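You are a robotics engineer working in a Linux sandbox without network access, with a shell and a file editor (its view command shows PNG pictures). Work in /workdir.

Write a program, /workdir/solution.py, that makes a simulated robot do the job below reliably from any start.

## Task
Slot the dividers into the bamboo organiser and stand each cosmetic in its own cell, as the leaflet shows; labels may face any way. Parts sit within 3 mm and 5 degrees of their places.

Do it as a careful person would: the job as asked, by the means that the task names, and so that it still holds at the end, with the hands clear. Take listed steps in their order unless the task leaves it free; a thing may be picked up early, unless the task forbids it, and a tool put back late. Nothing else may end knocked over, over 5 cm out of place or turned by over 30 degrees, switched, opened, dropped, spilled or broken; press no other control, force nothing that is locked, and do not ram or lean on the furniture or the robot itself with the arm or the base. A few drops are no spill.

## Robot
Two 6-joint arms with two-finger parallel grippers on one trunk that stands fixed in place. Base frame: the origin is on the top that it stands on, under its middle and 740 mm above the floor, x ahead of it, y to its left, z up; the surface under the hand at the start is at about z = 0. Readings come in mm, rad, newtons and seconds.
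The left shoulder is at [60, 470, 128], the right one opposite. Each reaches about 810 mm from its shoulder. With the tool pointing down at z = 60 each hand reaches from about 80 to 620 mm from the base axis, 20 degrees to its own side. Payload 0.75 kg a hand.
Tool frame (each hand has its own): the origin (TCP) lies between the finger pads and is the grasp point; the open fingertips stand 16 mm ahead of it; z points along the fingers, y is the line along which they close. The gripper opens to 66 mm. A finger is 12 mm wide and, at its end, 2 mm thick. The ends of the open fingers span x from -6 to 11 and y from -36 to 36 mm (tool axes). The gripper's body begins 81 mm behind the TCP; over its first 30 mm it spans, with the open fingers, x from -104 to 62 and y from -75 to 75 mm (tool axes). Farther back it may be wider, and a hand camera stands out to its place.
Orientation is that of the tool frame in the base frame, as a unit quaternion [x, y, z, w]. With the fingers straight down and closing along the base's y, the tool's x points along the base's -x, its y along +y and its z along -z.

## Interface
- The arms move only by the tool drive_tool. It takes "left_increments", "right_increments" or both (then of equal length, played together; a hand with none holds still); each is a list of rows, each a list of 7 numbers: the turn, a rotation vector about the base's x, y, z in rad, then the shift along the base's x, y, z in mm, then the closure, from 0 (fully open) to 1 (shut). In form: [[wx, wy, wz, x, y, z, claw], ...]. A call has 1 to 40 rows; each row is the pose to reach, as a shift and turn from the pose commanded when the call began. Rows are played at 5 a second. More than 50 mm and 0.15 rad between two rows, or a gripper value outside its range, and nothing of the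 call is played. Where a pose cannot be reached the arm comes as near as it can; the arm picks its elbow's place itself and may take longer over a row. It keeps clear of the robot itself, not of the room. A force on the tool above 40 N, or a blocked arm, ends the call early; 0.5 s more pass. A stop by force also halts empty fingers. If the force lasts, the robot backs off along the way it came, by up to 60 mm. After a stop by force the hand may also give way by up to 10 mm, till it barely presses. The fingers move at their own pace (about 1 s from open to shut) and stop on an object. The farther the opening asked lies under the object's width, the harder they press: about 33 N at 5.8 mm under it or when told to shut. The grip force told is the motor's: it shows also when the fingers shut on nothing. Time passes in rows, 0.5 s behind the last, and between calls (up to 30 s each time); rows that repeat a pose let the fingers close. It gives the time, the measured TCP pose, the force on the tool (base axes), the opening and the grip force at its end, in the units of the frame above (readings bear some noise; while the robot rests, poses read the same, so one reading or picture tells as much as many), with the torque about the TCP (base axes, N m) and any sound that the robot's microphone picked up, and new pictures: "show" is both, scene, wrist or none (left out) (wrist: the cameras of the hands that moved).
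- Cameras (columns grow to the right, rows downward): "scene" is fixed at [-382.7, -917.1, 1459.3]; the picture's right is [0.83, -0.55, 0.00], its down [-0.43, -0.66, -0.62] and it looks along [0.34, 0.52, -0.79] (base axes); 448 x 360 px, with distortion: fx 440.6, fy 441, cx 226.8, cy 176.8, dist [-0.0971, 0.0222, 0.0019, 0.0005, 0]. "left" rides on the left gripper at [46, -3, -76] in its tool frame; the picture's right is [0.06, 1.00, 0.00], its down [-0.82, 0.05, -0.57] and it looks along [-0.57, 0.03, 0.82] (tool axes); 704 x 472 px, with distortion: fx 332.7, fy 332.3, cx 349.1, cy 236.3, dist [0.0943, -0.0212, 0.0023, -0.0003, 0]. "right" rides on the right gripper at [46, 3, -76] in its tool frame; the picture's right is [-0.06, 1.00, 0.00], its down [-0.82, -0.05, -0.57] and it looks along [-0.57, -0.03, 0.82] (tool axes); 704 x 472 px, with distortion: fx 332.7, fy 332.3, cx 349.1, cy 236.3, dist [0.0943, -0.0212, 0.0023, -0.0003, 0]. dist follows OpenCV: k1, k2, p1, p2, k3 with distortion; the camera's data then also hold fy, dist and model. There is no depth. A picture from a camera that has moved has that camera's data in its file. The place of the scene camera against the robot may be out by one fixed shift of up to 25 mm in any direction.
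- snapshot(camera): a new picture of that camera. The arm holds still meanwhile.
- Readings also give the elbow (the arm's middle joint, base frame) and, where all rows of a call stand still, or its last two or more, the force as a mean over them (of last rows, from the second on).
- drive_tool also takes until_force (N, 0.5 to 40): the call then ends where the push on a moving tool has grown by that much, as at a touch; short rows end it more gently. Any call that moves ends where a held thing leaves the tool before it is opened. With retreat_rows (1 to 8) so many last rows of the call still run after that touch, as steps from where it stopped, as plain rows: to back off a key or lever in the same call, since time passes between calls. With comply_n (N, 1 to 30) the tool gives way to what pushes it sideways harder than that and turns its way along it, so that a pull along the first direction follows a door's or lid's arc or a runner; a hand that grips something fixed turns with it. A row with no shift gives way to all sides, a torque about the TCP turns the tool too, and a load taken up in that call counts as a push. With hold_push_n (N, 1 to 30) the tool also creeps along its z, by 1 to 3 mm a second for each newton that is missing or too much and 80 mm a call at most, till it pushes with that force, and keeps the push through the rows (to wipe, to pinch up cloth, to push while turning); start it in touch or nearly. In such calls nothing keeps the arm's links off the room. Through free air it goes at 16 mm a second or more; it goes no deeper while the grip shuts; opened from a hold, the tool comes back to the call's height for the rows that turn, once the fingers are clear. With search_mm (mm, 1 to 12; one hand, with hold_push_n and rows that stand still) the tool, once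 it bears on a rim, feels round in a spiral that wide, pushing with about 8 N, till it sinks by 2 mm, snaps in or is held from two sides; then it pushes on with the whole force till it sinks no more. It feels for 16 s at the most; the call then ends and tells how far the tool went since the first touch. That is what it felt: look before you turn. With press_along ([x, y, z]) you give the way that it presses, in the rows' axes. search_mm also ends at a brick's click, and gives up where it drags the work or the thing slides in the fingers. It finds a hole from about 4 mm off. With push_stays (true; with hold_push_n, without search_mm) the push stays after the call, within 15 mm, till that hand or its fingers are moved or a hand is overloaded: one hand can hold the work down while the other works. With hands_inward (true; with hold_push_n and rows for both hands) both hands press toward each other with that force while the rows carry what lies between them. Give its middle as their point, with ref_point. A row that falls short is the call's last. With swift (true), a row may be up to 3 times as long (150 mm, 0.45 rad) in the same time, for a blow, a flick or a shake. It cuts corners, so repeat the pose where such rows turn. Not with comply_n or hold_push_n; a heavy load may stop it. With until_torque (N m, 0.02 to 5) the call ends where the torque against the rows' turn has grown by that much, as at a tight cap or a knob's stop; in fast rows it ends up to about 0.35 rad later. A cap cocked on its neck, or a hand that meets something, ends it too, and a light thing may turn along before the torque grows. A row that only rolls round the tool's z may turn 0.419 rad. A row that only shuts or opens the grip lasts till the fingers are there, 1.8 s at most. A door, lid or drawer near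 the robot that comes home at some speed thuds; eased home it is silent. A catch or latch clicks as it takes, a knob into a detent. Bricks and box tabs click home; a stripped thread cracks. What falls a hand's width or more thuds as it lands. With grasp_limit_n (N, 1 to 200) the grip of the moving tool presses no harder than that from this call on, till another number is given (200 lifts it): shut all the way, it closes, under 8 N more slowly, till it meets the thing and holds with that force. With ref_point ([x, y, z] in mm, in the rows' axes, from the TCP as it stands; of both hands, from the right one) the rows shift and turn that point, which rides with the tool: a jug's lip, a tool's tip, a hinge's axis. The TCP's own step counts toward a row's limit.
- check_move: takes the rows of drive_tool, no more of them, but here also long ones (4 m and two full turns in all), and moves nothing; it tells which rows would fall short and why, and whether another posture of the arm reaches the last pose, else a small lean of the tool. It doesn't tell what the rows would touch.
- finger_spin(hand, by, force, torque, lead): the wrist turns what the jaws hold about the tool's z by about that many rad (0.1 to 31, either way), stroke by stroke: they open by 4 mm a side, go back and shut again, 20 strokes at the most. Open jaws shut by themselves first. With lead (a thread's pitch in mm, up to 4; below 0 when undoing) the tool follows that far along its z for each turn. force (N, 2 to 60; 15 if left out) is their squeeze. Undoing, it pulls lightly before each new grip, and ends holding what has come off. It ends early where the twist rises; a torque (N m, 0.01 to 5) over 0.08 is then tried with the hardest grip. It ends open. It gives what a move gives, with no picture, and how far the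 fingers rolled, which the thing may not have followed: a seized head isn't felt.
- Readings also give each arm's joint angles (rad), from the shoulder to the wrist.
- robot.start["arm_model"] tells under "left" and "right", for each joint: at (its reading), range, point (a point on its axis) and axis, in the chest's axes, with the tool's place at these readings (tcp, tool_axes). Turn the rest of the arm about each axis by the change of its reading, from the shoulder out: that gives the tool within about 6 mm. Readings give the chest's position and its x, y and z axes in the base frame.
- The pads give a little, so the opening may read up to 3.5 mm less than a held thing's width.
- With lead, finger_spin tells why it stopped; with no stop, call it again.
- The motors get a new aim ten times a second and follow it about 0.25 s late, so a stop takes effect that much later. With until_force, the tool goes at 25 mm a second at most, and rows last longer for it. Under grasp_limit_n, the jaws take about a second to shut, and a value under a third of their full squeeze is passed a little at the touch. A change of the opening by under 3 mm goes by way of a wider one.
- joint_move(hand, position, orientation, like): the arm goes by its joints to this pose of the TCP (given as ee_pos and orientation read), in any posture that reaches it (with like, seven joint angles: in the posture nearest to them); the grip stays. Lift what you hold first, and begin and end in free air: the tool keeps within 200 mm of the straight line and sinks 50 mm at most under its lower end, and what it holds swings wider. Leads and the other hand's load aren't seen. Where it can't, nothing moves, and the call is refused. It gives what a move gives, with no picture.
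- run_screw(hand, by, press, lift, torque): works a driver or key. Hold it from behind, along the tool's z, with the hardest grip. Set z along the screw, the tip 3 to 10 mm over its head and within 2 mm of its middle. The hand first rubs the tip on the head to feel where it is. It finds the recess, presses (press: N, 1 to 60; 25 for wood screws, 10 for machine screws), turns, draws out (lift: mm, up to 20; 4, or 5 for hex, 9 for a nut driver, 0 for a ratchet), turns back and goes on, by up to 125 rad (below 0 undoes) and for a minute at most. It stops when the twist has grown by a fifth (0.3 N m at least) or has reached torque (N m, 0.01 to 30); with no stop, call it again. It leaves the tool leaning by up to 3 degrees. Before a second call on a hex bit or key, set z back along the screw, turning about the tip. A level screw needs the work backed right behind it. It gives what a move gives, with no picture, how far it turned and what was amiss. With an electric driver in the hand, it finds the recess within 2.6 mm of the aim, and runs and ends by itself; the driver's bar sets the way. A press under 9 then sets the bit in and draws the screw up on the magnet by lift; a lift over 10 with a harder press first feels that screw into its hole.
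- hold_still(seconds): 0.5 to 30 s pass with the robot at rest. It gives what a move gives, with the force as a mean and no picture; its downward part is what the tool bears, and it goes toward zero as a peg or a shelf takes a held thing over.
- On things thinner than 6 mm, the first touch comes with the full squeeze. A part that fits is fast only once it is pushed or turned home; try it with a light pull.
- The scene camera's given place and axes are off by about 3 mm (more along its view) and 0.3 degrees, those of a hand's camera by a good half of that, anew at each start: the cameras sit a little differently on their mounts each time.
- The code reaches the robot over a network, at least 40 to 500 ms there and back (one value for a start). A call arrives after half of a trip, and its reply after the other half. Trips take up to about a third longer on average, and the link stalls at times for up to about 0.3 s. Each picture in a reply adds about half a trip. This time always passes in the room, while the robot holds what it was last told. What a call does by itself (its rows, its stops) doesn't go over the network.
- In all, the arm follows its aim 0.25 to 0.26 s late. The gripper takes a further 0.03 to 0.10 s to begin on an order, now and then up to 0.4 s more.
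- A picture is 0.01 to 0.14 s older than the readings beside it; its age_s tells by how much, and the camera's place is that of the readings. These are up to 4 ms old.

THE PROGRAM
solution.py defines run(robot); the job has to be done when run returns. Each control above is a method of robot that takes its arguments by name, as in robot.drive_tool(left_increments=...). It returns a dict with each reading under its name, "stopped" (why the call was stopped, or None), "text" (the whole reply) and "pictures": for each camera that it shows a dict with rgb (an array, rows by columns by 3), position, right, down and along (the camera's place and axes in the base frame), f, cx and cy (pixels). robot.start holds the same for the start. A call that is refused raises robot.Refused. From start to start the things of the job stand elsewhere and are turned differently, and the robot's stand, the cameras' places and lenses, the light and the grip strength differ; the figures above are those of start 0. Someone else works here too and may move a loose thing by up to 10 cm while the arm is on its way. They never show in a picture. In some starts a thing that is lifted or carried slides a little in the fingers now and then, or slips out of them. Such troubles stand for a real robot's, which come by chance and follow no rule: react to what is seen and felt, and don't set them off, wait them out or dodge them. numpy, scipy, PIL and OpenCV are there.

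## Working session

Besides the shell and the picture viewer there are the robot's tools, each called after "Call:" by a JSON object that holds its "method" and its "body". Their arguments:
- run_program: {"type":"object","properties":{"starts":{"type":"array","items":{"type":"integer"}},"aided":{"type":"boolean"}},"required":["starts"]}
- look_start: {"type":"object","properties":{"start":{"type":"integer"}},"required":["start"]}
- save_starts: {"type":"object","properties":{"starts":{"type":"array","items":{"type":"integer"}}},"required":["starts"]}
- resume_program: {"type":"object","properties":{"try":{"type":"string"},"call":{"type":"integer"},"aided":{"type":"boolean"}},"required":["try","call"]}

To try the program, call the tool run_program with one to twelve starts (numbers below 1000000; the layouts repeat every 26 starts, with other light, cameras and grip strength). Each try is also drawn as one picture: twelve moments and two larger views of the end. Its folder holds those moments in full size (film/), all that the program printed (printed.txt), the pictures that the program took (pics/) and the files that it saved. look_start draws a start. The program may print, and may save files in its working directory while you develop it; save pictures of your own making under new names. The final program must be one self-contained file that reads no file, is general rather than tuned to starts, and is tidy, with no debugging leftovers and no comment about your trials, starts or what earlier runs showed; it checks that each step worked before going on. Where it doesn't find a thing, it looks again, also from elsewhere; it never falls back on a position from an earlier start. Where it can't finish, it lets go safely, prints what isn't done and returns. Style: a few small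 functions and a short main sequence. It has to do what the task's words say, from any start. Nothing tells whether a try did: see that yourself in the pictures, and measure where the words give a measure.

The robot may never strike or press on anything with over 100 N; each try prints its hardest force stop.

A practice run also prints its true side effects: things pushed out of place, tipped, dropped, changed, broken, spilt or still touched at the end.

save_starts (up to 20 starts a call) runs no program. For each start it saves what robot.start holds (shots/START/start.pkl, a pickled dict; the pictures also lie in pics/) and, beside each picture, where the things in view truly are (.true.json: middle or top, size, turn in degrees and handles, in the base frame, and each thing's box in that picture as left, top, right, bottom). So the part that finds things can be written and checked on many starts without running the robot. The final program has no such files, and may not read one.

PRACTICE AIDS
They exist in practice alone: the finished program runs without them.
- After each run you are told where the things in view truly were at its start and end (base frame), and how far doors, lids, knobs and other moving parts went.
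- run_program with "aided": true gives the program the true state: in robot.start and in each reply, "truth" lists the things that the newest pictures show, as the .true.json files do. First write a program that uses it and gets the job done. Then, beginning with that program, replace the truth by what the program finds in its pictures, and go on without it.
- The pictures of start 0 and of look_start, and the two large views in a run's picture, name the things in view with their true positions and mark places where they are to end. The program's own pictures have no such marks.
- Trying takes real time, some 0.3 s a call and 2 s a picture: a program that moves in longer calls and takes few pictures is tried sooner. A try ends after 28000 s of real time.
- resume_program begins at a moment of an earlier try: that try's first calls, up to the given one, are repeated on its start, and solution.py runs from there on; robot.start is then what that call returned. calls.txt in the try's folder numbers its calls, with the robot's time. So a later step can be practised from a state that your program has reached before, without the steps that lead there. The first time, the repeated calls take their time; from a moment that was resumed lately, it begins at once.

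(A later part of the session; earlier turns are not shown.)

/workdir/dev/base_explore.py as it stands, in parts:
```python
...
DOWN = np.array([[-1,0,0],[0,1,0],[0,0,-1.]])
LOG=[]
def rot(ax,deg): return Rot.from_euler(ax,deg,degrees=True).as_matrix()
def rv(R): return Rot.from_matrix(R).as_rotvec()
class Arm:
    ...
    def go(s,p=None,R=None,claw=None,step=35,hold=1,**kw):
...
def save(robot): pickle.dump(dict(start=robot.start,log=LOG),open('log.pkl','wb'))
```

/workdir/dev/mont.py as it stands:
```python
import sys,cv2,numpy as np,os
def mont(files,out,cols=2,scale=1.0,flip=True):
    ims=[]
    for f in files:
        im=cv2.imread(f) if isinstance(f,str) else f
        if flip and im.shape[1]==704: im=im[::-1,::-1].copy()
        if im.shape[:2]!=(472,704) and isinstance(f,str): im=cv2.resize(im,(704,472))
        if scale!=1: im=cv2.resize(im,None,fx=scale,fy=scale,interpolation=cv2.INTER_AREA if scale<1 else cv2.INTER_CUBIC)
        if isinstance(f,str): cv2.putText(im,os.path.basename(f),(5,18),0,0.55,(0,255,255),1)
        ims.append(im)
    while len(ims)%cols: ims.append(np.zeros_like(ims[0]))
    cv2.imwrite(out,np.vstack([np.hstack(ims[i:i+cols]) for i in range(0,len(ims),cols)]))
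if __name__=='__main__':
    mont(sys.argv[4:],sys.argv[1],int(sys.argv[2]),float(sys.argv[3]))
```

View /workdir/v/a.png

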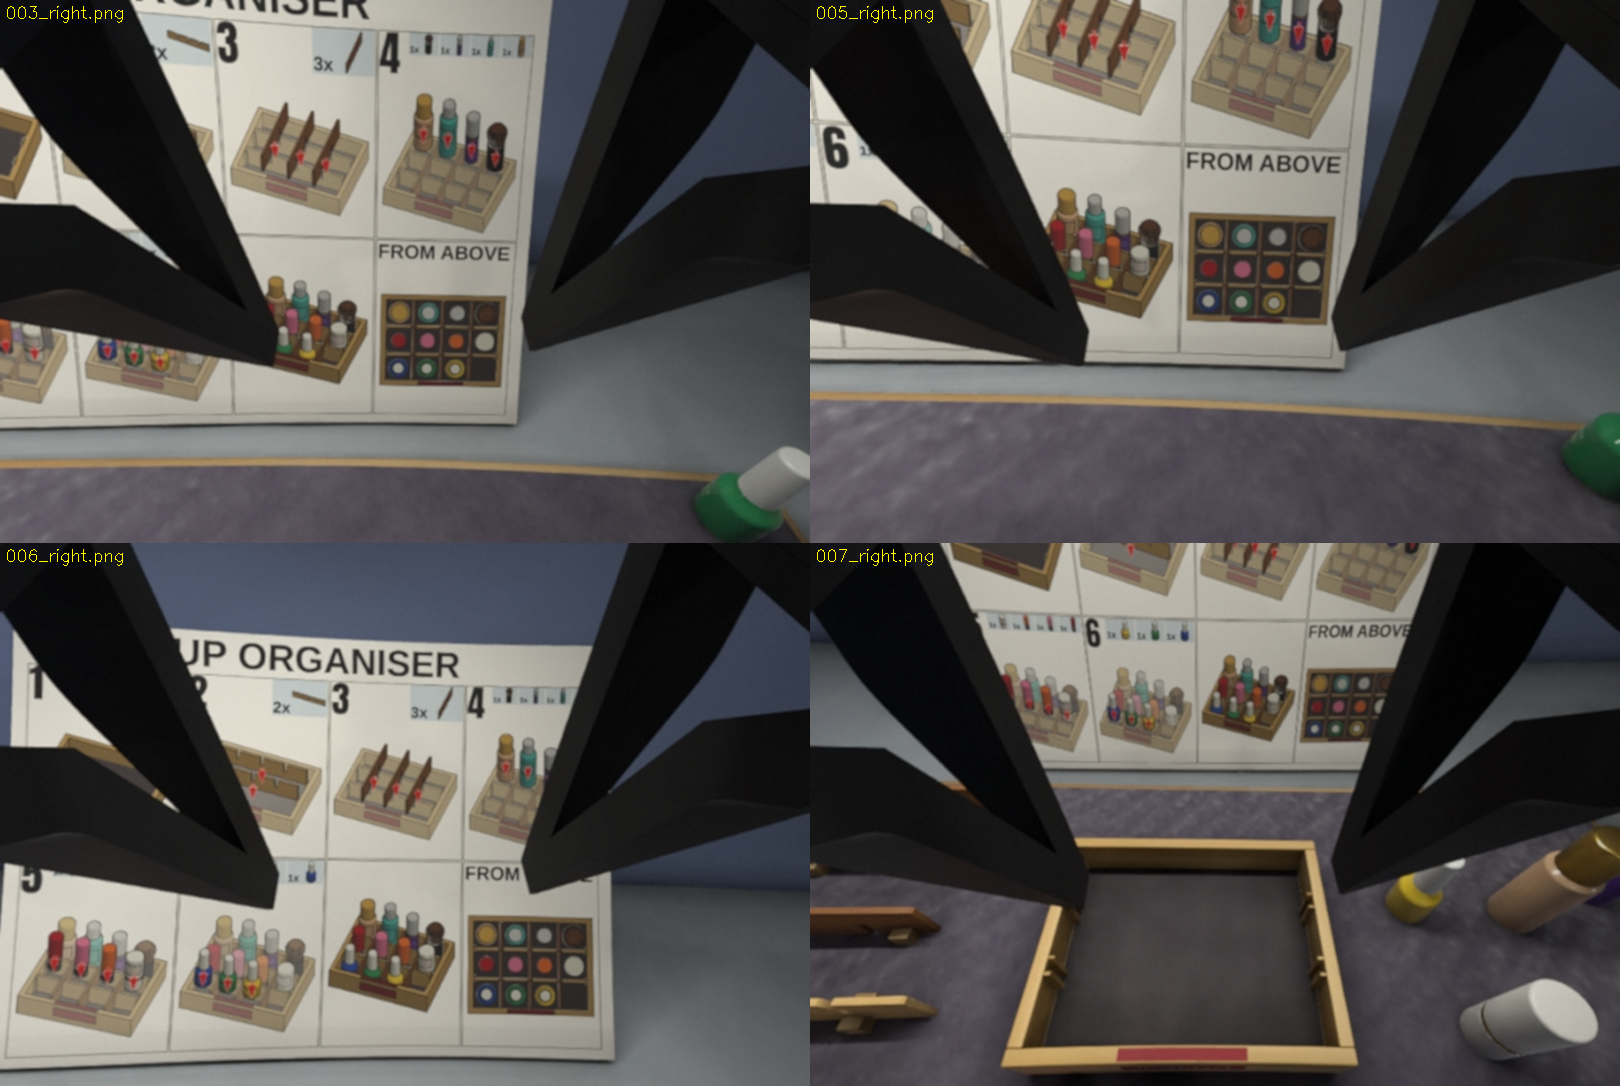

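View /workdir/v/b.png

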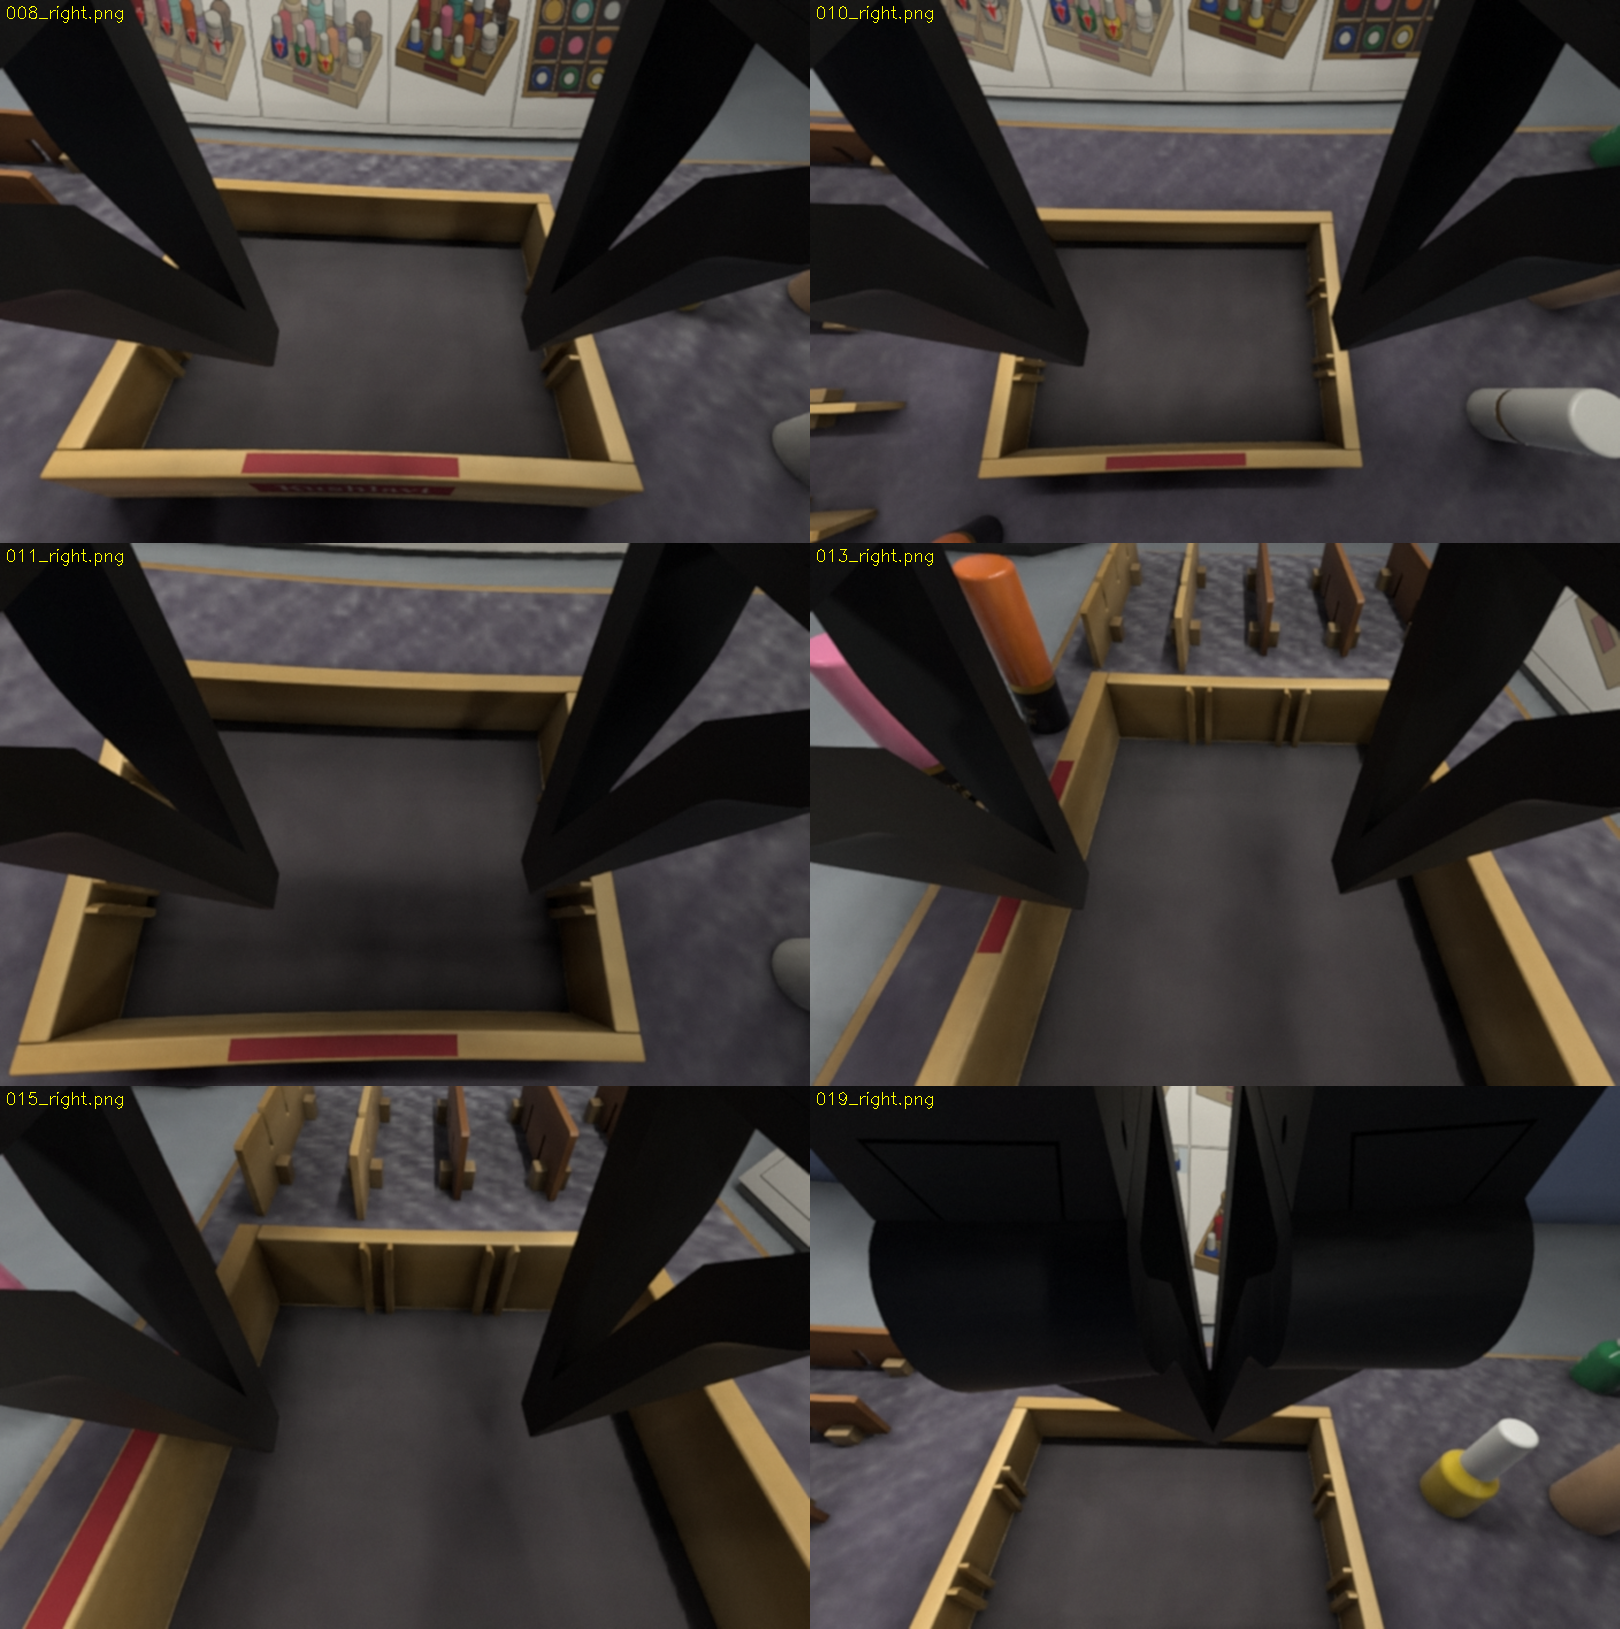

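View /workdir/v/c.png

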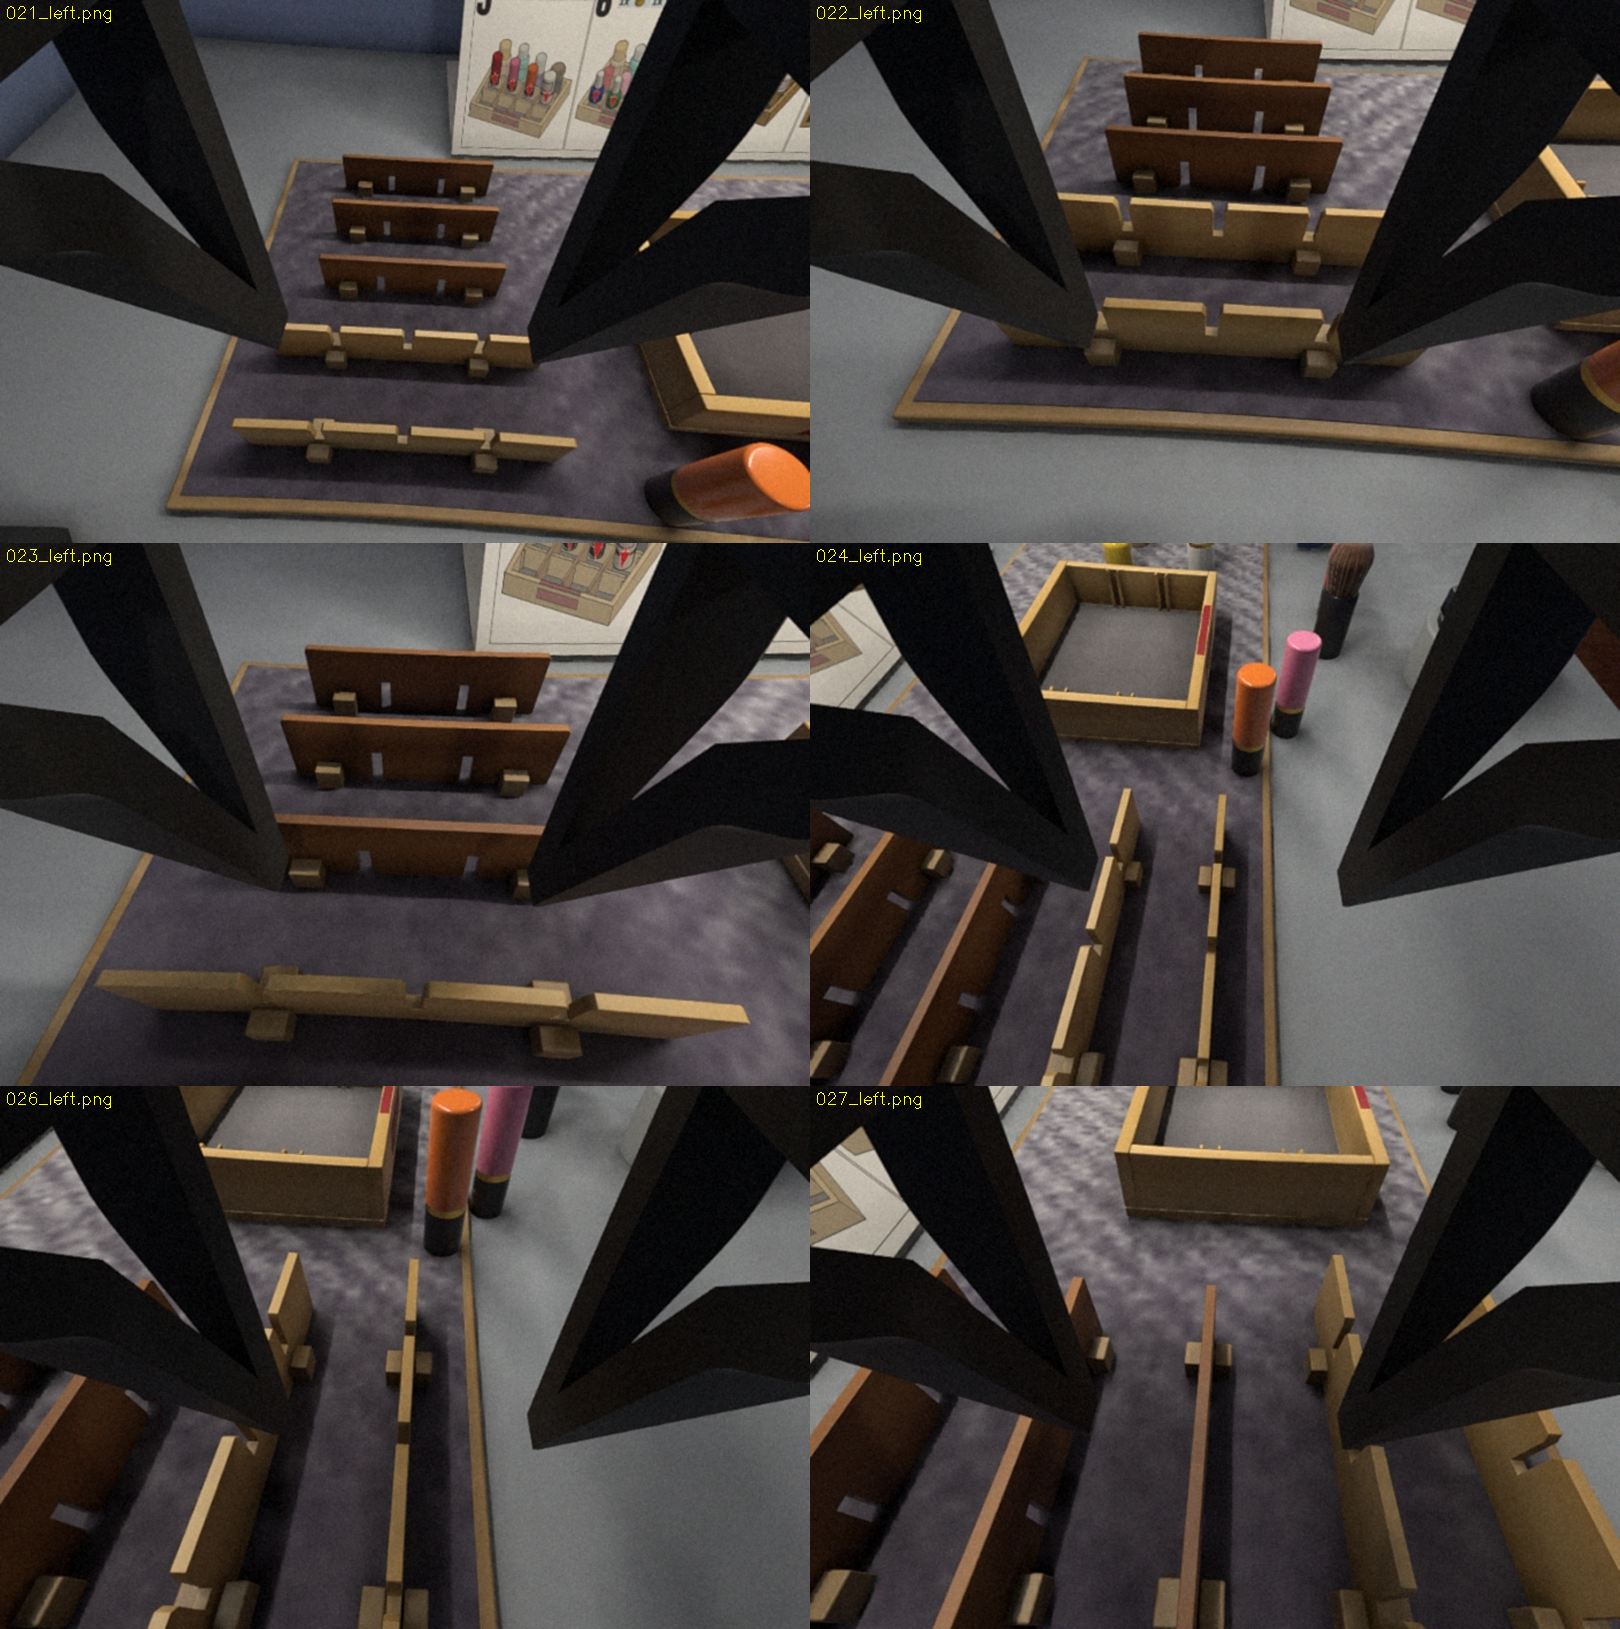

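```bash
cd /workdir; cat > dev/geo.py <<'EOF'
import numpy as np, cv2, pickle
from scipy.spatial.transform import Rotation as Rot
from scipy.ndimage import map_coordinates
def T_of(R,p):
    T=np.eye(4); T[:3,:3]=R; T[:3,3]=p; return T
def inv(T): return T_of(T[:3,:3].T,-T[:3,:3].T@T[:3,3])
def app(T,P): return np.asarray(P,float)@T[:3,:3].T+T[:3,3]
def ex(v): return T_of(Rot.from_rotvec(v[:3]).as_matrix(),v[3:])
def lg(T): return np.r_[Rot.from_matrix(T[:3,:3]).as_rotvec(),T[:3,3]]
def show(T):
    v=lg(T); return 'rot %s pos %s'%(np.round(np.degrees(v[:3]),2),np.round(v[3:],2))
def cam_T(p):
    return T_of(Rot.from_matrix(np.array([p['right'],p['down'],p['along']]).T).as_matrix(),p['position'])
def proj(p,Pc):
    x,y=Pc[...,0]/Pc[...,2],Pc[...,1]/Pc[...,2]; k1,k2,p1,p2,k3=p['dist']; r=x*x+y*y
    g=1+k1*r+k2*r*r+k3*r**3
    return np.stack([p['f']*(x*g+2*p1*x*y+p2*(r+2*x*x))+p['cx'],p['fy']*(y*g+p1*(r+2*y*y)+2*p2*x*y)+p['cy']],-1)
def rays(p,uv):
    K=np.array([[p['f'],0,p['cx']],[0,p['fy'],p['cy']],[0,0,1]])
    n=cv2.undistortPointsIter(np.asarray(uv,float).reshape(-1,1,2),K,np.array(p['dist']),None,None,(3,30,1e-8)).reshape(-1,2)
    return np.c_[n,np.ones(len(n))]
def tool_T(r,side): return T_of(Rot.from_quat(r[side+'_orientation']).as_matrix(),r[side+'_ee_pos'])
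def load(run): return pickle.load(open(f'/workdir/runs/{run}/log.pkl','rb'))
def draw(im,p,T,segs,col=(0,255,0),S=1):
    Ti=inv(T)
    for a,b in segs:
        P=app(Ti,np.linspace(a,b,20)); ok=(P[:,2]>10)&(np.hypot(P[:,0],P[:,1])<1.5*P[:,2])
        if ok.sum()<2: continue
        uv=(proj(p,P[ok])+.5)*S-.5
        cv2.polylines(im,[np.round(uv*16).astype(np.int32)],False,col,1,cv2.LINE_AA,4)
def rect(cx,cy,hx,hy,z):
    c=[(cx-hx,cy-hy,z),(cx+hx,cy-hy,z),(cx+hx,cy+hy,z),(cx-hx,cy+hy,z)]
    return [(np.array(c[i],float),np.array(c[(i+1)%4],float)) for i in range(4)]
EOF
cat > dev/t1.py <<'EOF'
from geo import *
from mont import mont
d=load('004_start0'); ims=[]
for i,e in enumerate(d['log']):
    r=e['r']; p=r.get('pictures',{}).get(e['side'])
    if p is None or e['side']+'_ee_pos' not in r: continue
    T=cam_T(p); print(i,e['side'],show(inv(tool_T(r,e['side']))@T),r[e['side']+'_finger_gap'])
    im=p['rgb'][:,:,::-1].copy()
    draw(im,p,T,rect(295,18,72,94,48)+rect(315,18,145,365,8))
    for k,x in enumerate(range(203,420,54)): draw(im,p,T,rect(x,263,2,85.5 if k<2 else 63.5,44))
    ims.append(im)
mont(ims[4:16],'../v/a.png',3,0.8)
print(d['log'][5]['r']['truth'])
EOF
cd dev; python3 t1.py
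```

```text
1 right rot [-26.8  -28.53  90.26] pos [ 46.7    3.02 -76.08] 65.9
2 right rot [-26.77 -28.53  90.11] pos [ 46.29   3.24 -75.83] 65.9
3 right rot [-26.92 -28.62  90.22] pos [ 46.5    2.93 -75.59] 65.9
4 right rot [-26.85 -28.58  90.11] pos [ 47.     2.98 -75.83] 65.9
5 right rot [-26.96 -28.55  90.28] pos [ 46.68   2.98 -75.8 ] 65.9
6 right rot [-26.87 -28.46  90.12] pos [ 46.38   3.02 -75.87] 65.9
7 right rot [-26.81 -28.54  90.12] pos [ 46.36   2.95 -75.72] 65.9
8 right rot [-26.87 -28.56  90.16] pos [ 46.17   3.53 -75.77] 65.9
10 right rot [-26.86 -28.49  90.26] pos [ 46.23   3.01 -75.77] 65.9
11 right rot [-26.85 -28.45  90.23] pos [ 46.13   2.84 -75.86] 65.9
13 right rot [-26.8  -28.53  90.15] pos [ 46.15   3.05 -75.98] 65.9
14 right rot [-26.81 -28.55  90.14] pos [ 46.31   2.95 -75.58] 0.0
15 right rot [-26.87 -28.56  90.2 ] pos [ 46.85   2.86 -75.76] 65.9
16 left rot [-28.03 -26.45  83.64] pos [ 46.94  -2.96 -75.72] 65.9
17 left rot [-28.05 -26.38  83.67] pos [ 46.8   -3.11 -75.61] 65.9
18 left rot [-27.99 -26.4   83.64] pos [ 47.05  -3.16 -75.78] 65.9
19 left rot [-28.05 -26.45  83.69] pos [ 46.04  -3.37 -75.69] 65.9
20 left rot [-28.03 -26.39  83.67] pos [ 45.97  -3.34 -75.9 ] 65.9
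21 left rot [-28.07 -26.55  83.57] pos [ 46.08  -3.2  -75.77] 65.9
23 left rot [-28.04 -26.49  83.58] pos [ 46.81  -3.05 -75.84] 65.9
[{'name': 'long divider', 'centre': [203.0, 263.0, 26.0], 'size': [171.0, 4.0, 36.0], 'yaw': -90.0, 'tilt': 0, 'foot_top_z': [8.0, 44.0]}, {'name': 'long divider', 'centre': [257.0, 263.0, 26.0], 'size': [171.0, 4.0, 36.0], 'yaw': -90.0, 'tilt': 0, 'foot_top_z': [8.0, 44.0]}, {'name': 'short divider', 'centre': [311.0, 263.0, 26.0], 'size': [127.0, 4.0, 36.0], 'yaw': -90.0, 'tilt': 0, 'foot_top_z': [8.0, 44.0]}, {'name': 'short divider', 'centre': [365.0, 263.0, 26.0], 'size': [127.0, 4.0, 36.0], 'yaw': -90.0, 'tilt': 0, 'foot_top_z': [8.0, 44.0]}, {'name': 'short divider', 'centre': [419.0, 263.0, 26.0], 'size': [127.0, 4.0, 36.0], 'yaw': -90.0, 'tilt': 0, 'foot_top_z': [8.0, 44.0]}, {'name': 'primer bottle', 'centre': [329.0, -229.0, 58.0], 'size': [32.0, 32.0, 100.0], 'yaw': 86.0, 'tilt': 0, 'foot_top_z': [8.0, 108.0]}, {'name': 'face mist', 'centre': [216.0, -402.0, 54.0], 'size': [30.0, 30.0, 108.0], 'yaw': 23.0, 'tilt': 0, 'foot_top_z': [0.0, 108.0]}, {'name': 'lip gloss', 'centre': [347.0, -297.0, 57.0], 'size': [22.0, 22.0, 98.0], 'yaw': -90.0, 'tilt': 0, 'foot_top_z': [8.0, 106.0]}, {'name': 'kabuki brush', 'centre': [116.0, -39.0, 46.0], 'size': [34.0, 34.0, 91.0], 'yaw': -19.0, 'tilt': 0, 'foot_top_z': [0.0, 91.0]}, {'name': 'red lipstick', 'centre': [108.0, -104.0, 38.0], 'size': [22.0, 22.0, 76.0], 'yaw': 119.0, 'tilt': 0, 'foot_top_z': [0.0, 76.0]}, {'name': 'pink lipstick', 'centre': [157.0, 74.0, 38.0], 'size': [22.0, 22.0, 76.0], 'yaw': 67.0, 'tilt': 0, 'foot_top_z': [0.0, 76.0]}, {'name': 'orange lipstick', 'centre': [188.0, 123.0, 46.0], 'size': [22.0, 22.0, 76.0], 'yaw': -39.0, 'tilt': 0, 'foot_top_z': [8.0, 84.0]}, {'name':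 'blush stick', 'centre': [247.0, -174.0, 43.0], 'size': [29.0, 29.0, 70.0], 'yaw': -34.0, 'tilt': 0, 'foot_top_z': [8.0, 78.0]}, {'name': 'blue nail varnish', 'centre': [97.0, -261.0, 14.0], 'size': [30.0, 30.0, 74.0], 'yaw': -93.0, 'tilt': 91, 'foot_top_z': [-7.0, 35.0]}, {'name': 'green nail varnish', 'centre': [432.0, -302.0, 45.0], 'size': [30.0, 30.0, 74.0], 'yaw': 120.0, 'tilt': 0, 'foot_top_z': [8.0, 82.0]}, {'name': 'yellow nail varnish', 'centre': [333.0, -151.0, 45.0], 'size': [30.0, 30.0, 74.0], 'yaw': 14.0, 'tilt': 0, 'foot_top_z': [8.0, 82.0]}]
```

View /workdir/v/a.png

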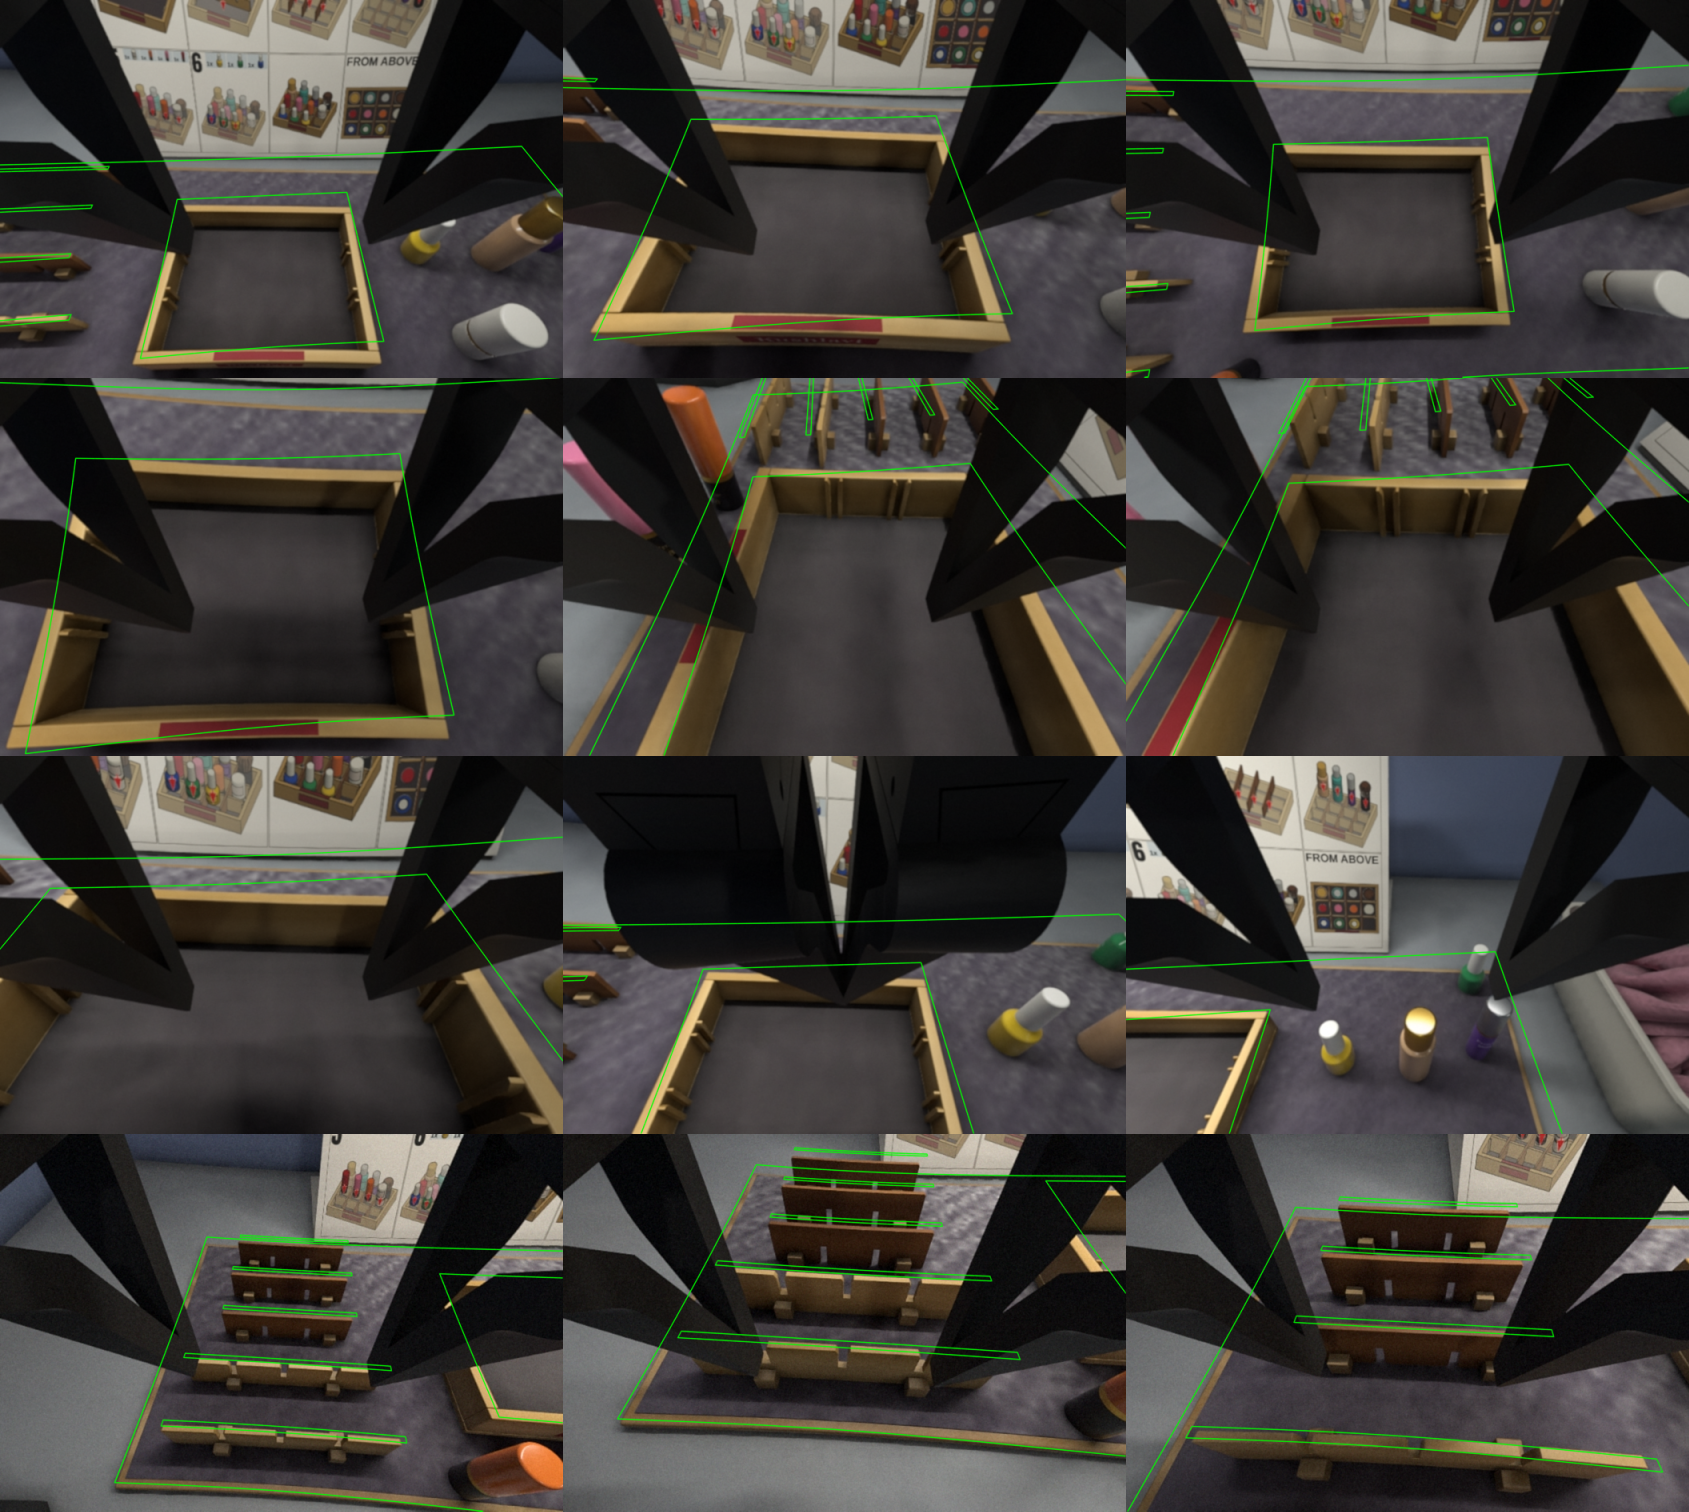

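```bash
cd /workdir; cat > dev/kin.py <<'EOF'
import numpy as np
from scipy.spatial.transform import Rotation as Rot
UP=np.array([59.55,0,300.]); FORE=300.; HAND=199.8
def Rx(a): c,s=np.cos(a),np.sin(a); return np.array([[1,0,0],[0,c,-s],[0,s,c]])
def Ry(a): c,s=np.cos(a),np.sin(a); return np.array([[c,0,s],[0,1,0],[-s,0,c]])
def Rz(a): c,s=np.cos(a),np.sin(a); return np.array([[c,-s,0],[s,c,0],[0,0,1]])
SG={'left':-1,'right':1}
def shoulder(side): return np.array([60,-470*SG[side],128.])
def chain(side,q):
    s=SG[side]; p0=shoulder(side); R0=Rz(s*q[0]); R1=R0@Ry(q[1]); pe=p0+R1@UP
    R2=R1@Ry(q[2]); pw=pe+R2[:,2]*FORE; R3=R2@Rz(s*q[3]); R4=R3@Ry(q[4]); R5=R4@Rz(s*q[5])
    T=np.eye(4); T[:3,:3]=R5; T[:3,3]=pw+R5[:,2]*HAND
    axes=np.array([s*R0[:,2],R1[:,1],R2[:,1],s*R3[:,2],R4[:,1],s*R5[:,2]]); pts=np.array([p0,p0,pe,pw,pw,pw])
    return T,axes,pts
def fk(side,q): return chain(side,q)[0]
def jac(side,q):
    T,a,p=chain(side,q); return np.vstack([a.T,np.cross(a,T[:3,3]-p).T])
LO=np.array([-3.054,-1.815,0.27,-3.054,-1.832,-3.054]); HI=np.array([3.054,1.221,3.106,3.054,2.199,3.054])
def ik(side,T):
    s=SG[side]; w=T[:3,3]-T[:3,2]*HAND-shoulder(side); a=np.linalg.norm(UP); d=np.linalg.norm(w); b0=np.arctan2(UP[0],UP[2])
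    c=(d*d-a*a-FORE**2)/(2*a*FORE)
    if abs(c)>1: return None
    e=np.arccos(c); q0=np.arctan2(w[1],w[0]); q1=np.arctan2(np.hypot(w[0],w[1]),w[2])-np.arctan2(FORE*np.sin(e),a+FORE*np.cos(e))-b0
    M=(Rz(q0)@Ry(q1+e+b0)).T@T[:3,:3]
    return np.array([s*q0,q1,e+b0,s*np.arctan2(M[1,2],M[0,2]),np.arccos(np.clip(M[2,2],-1,1)),s*np.arctan2(M[2,1],-M[2,0])])
def okq(q,m=0.05): return q is not None and np.all(q>LO+m) and np.all(q<HI-m)
def q_of(r,side): return np.delete(np.array(r[side+'_joint angles']),2)
EOF
cat > dev/t2.py <<'EOF'
from geo import *
from kin import *
np.set_printoptions(precision=3,suppress=True,linewidth=200)
d=load('004_start0')
for i,e in enumerate(d['log']):
    r=e['r']; s=e['side']
    if s+'_ee_pos' not in r: continue
    q=q_of(r,s); T=tool_T(r,s)
    print(s,show(inv(T)@fk(s,q)),ik(s,T)-q)
for k in range(8):
    r=pickle.load(open(f'../shots/{k}/start.pkl','rb'))
    for s in SG:
        m=r['arm_model'][s]; q=np.delete(m['at'],2); T,a,p=chain(s,q)
        print(k,s,T[:3,3]-[0,0,128]-m['tcp'],np.abs(a-np.delete(m['axis'],2,0)).max(),m['point'][1],r['chest position'])
EOF
cd dev; python3 t2.py
```

```text
left rot [-0.07  0.02 -0.07] pos [0.08 0.27 0.22] [ 0.     0.    -0.001  0.001 -0.    -0.001]
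right rot [-0.05  0.12 -0.  ] pos [ 0.29 -0.21 -0.27] [ 0.001  0.004 -0.007 -0.003  0.002 -0.001]
right rot [ 0.02  0.09 -0.09] pos [ 0.16  0.34 -0.26] [-0.    -0.002  0.004 -0.001 -0.003  0.002]
right rot [-0.02 -0.07 -0.07] pos [-0.01  0.15  0.09] [-0.     0.    -0.001  0.001  0.001  0.   ]
right rot [-0.01 -0.02 -0.04] pos [-0.2  -0.06 -0.1 ] [0.    0.    0.    0.    0.    0.001]
right rot [-0.07  0.02 -0.02] pos [-0.03 -0.02  0.24] [ 0.     0.002 -0.004 -0.001  0.003  0.   ]
right rot [-0.02  0.1  -0.12] pos [ 0.02 -0.03  0.32] [ 0.001 -0.    -0.001 -0.002  0.001  0.003]
right rot [ 0.12  0.01 -0.18] pos [ 0.46 -0.14 -0.04] [-0.001 -0.006  0.012 -0.001 -0.008  0.   ]
right rot [ 0.02 -0.03 -0.03] pos [-0.42 -0.05  0.32] [ 0.    -0.001 -0.     0.001  0.001  0.001]
right rot [-0.2   0.03 -0.09] pos [-0.31  0.17 -0.53] [ 0.001  0.002 -0.001 -0.002  0.002  0.003]
right rot [-0.05  0.03 -0.02] pos [0.27 0.08 0.16] [ 0.     0.    -0.001 -0.001 -0.     0.001]
right rot [-0.06 -0.01 -0.03] pos [-0.55  0.43 -0.08] [-0.001 -0.001  0.003 -0.001 -0.002 -0.   ]
right rot [ 0.06  0.06 -0.05] pos [ 0.34 -0.1   0.24] [-0.    -0.    -0.    -0.001 -0.001  0.001]
right rot [ 0.01 -0.   -0.06] pos [-0.51 -0.29 -0.69] [ 0.001  0.001  0.001  0.    -0.002  0.002]
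right rot [-0.08  0.04 -0.01] pos [-0.47 -0.11 -0.19] [ 0.001  0.001 -0.    -0.001  0.001  0.001]
right rot [-0.06 -0.02 -0.  ] pos [ 0.28  0.18 -0.37] [-0.001  0.001  0.    -0.     0.    -0.001]
left rot [-0.06  0.13 -0.  ] pos [0.27 0.24 0.43] [ 0.001 -0.001 -0.001 -0.001 -0.001  0.001]
left rot [0.   0.09 0.14] pos [0.21 0.05 0.17] [ 0.001 -0.    -0.    -0.002 -0.     0.004]
left rot [0.05 0.04 0.08] pos [-0.05 -0.13 -0.05] [ 0.001 -0.     0.    -0.001 -0.     0.003]
left rot [-0.06  0.13  0.15] pos [-0.04  0.   -0.08] [-0.002 -0.001  0.001  0.002 -0.001  0.   ]
left rot [-0.05  0.17  0.08] pos [-0.02  0.16  0.11] [-0.001 -0.002  0.001  0.003 -0.001 -0.001]
left rot [0.   0.04 0.15] pos [-0.16  0.09 -0.49] [-0.001  0.     0.002  0.001 -0.002  0.002]
left rot [ 0.1  -0.04  0.05] pos [-0.04 -0.04 -0.41] [ 0.001  0.001  0.    -0.001  0.     0.001]
0 left [-0.078  0.003 -0.089] 8.22435625562612e-05 [60.0, 470.0, 0.0] [-0.0, 0.1, 128.0]
0 right [-0.089  0.008 -0.083] 8.833477642411491e-05 [60.0, -470.0, 0.0] [-0.0, 0.1, 128.0]
1 left [-0.074 -0.019 -0.102] 8.103182925827236e-05 [60.0, 470.0, 0.0] [0.1, -0.0, 127.9]
1 right [-0.04   0.014 -0.069] 6.710794472584991e-05 [60.0, -470.0, 0.0] [0.1, -0.0, 127.9]
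2 left [-0.113 -0.041 -0.06 ] 0.00013249203416167837 [60.0, 470.0, 0.0] [0.2, -0.0, 128.0]
2 right [-0.09   0.022 -0.125] 8.322347206706979e-05 [60.0, -470.0, 0.0] [0.2, -0.0, 128.0]
3 left [-0.02   0.065 -0.134] 6.736537264950826e-05 [60.0, 470.0, 0.0] [0.1, -0.1, 127.9]
3 right [-0.039  0.001 -0.044] 7.299758505049936e-05 [60.0, -470.0, 0.0] [0.1, -0.1, 127.9]
4 left [-0.062 -0.038 -0.138] 0.0001329880931633283 [60.0, 470.0, 0.0] [-0.0, -0.1, 128.0]
4 right [-0.089 -0.011 -0.128] 0.00012744111374637587 [60.0, -470.0, 0.0] [-0.0, -0.1, 128.0]
5 left [ 0.006 -0.001 -0.052] 0.00010570024147012191 [60.0, 470.0, 0.0] [-0.2, 0.1, 128.0]
5 right [-0.05  -0.031 -0.126] 0.000118111053636555 [60.0, -470.0, 0.0] [-0.2, 0.1, 128.0]
6 left [-0.058 -0.067 -0.14 ] 6.998780187525574e-05 [60.0, 470.0, 0.0] [0.0, -0.0, 128.1]
6 right [-0.142  0.058 -0.123] 0.00010878595711329674 [60.0, -470.0, 0.0] [0.0, -0.0, 128.1]
7 left [-0.102  0.002 -0.102] 7.927005980192317e-05 [60.0, 470.0, 0.0] [-0.2, 0.1, 127.9]
7 right [-0.072  0.026 -0.063] 9.178949766391886e-05 [60.0, -470.0, 0.0] [-0.2, 0.1, 127.9]
```

```bash
cd /workdir; sed -i 's/HAND=199.8/HAND=199.7/' dev/kin.py; cat dev/kin.py dev/base_explore.py > solution.py; cat >> solution.py <<'EOF'
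def mk(p,R):
    T=np.eye(4); T[:3,:3]=R; T[:3,3]=p; return T
def stair(A):
    q=ik(A.side,mk(A.cp,A.cR))
    for d in [1]*10+[-1]*20+[1]*14:
        q=q+d*0.004
        T=fk(A.side,q); A.go(T[:3,3],T[:3,:3],hold=0)
    for k in range(3):
        r=A.robot.hold_still(seconds=3); LOG.append(dict(side=A.side,cp=A.cp.copy(),cR=A.cR.copy(),r=r))
def tour(A,n,rng):
    s=SG[A.side]; k=0
    while k<n:
        p=np.array([rng.uniform(120,420),-s*rng.uniform(-100,330),rng.uniform(150,260)])
        yaw=np.degrees(np.arctan2(18-p[1],330-p[0]))+rng.uniform(-25,25)
        R=rot('z',yaw)@rot('y',rng.uniform(-25,25))@rot('x',rng.uniform(-10,10))@DOWN
        cam=p+R@[46,0,-76]; al=R@[-.57,0,.82]; v=np.array([295,18,48])-cam
        ang=np.degrees(np.arccos(al@v/np.linalg.norm(v)))
        if ang>22 or p[0]>380 and abs(yaw)<60: continue
        w=rv(R@A.cR.T)
        qs=[ik(A.side,mk(A.cp+(p-A.cp)*t,Rot.from_rotvec(w*t).as_matrix()@A.cR)) for t in np.linspace(0,1,15)]
        if not all(okq(q,0.1) for q in qs) or np.abs(np.diff(qs,axis=0)).max()>0.5: continue
        if np.hypot(*(p-R[:,2]*150)[:2])<170: continue
        A.go(p,R,show='wrist',hold=2); k+=1
def run(robot):
    L,R=Arm(robot,'left'),Arm(robot,'right')
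    rng=np.random.default_rng(1)
    try:
        R.go([300,-300,260],DOWN)
        L.go([300,100,150],rot('z',-60)@DOWN); stair(L)
        tour(L,16,rng)
        L.go([300,330,260],DOWN)
        R.go([300,-60,150],rot('z',60)@DOWN); stair(R)
        tour(R,16,rng)
    finally: save(robot)
EOF
```

```text
(no output)
```

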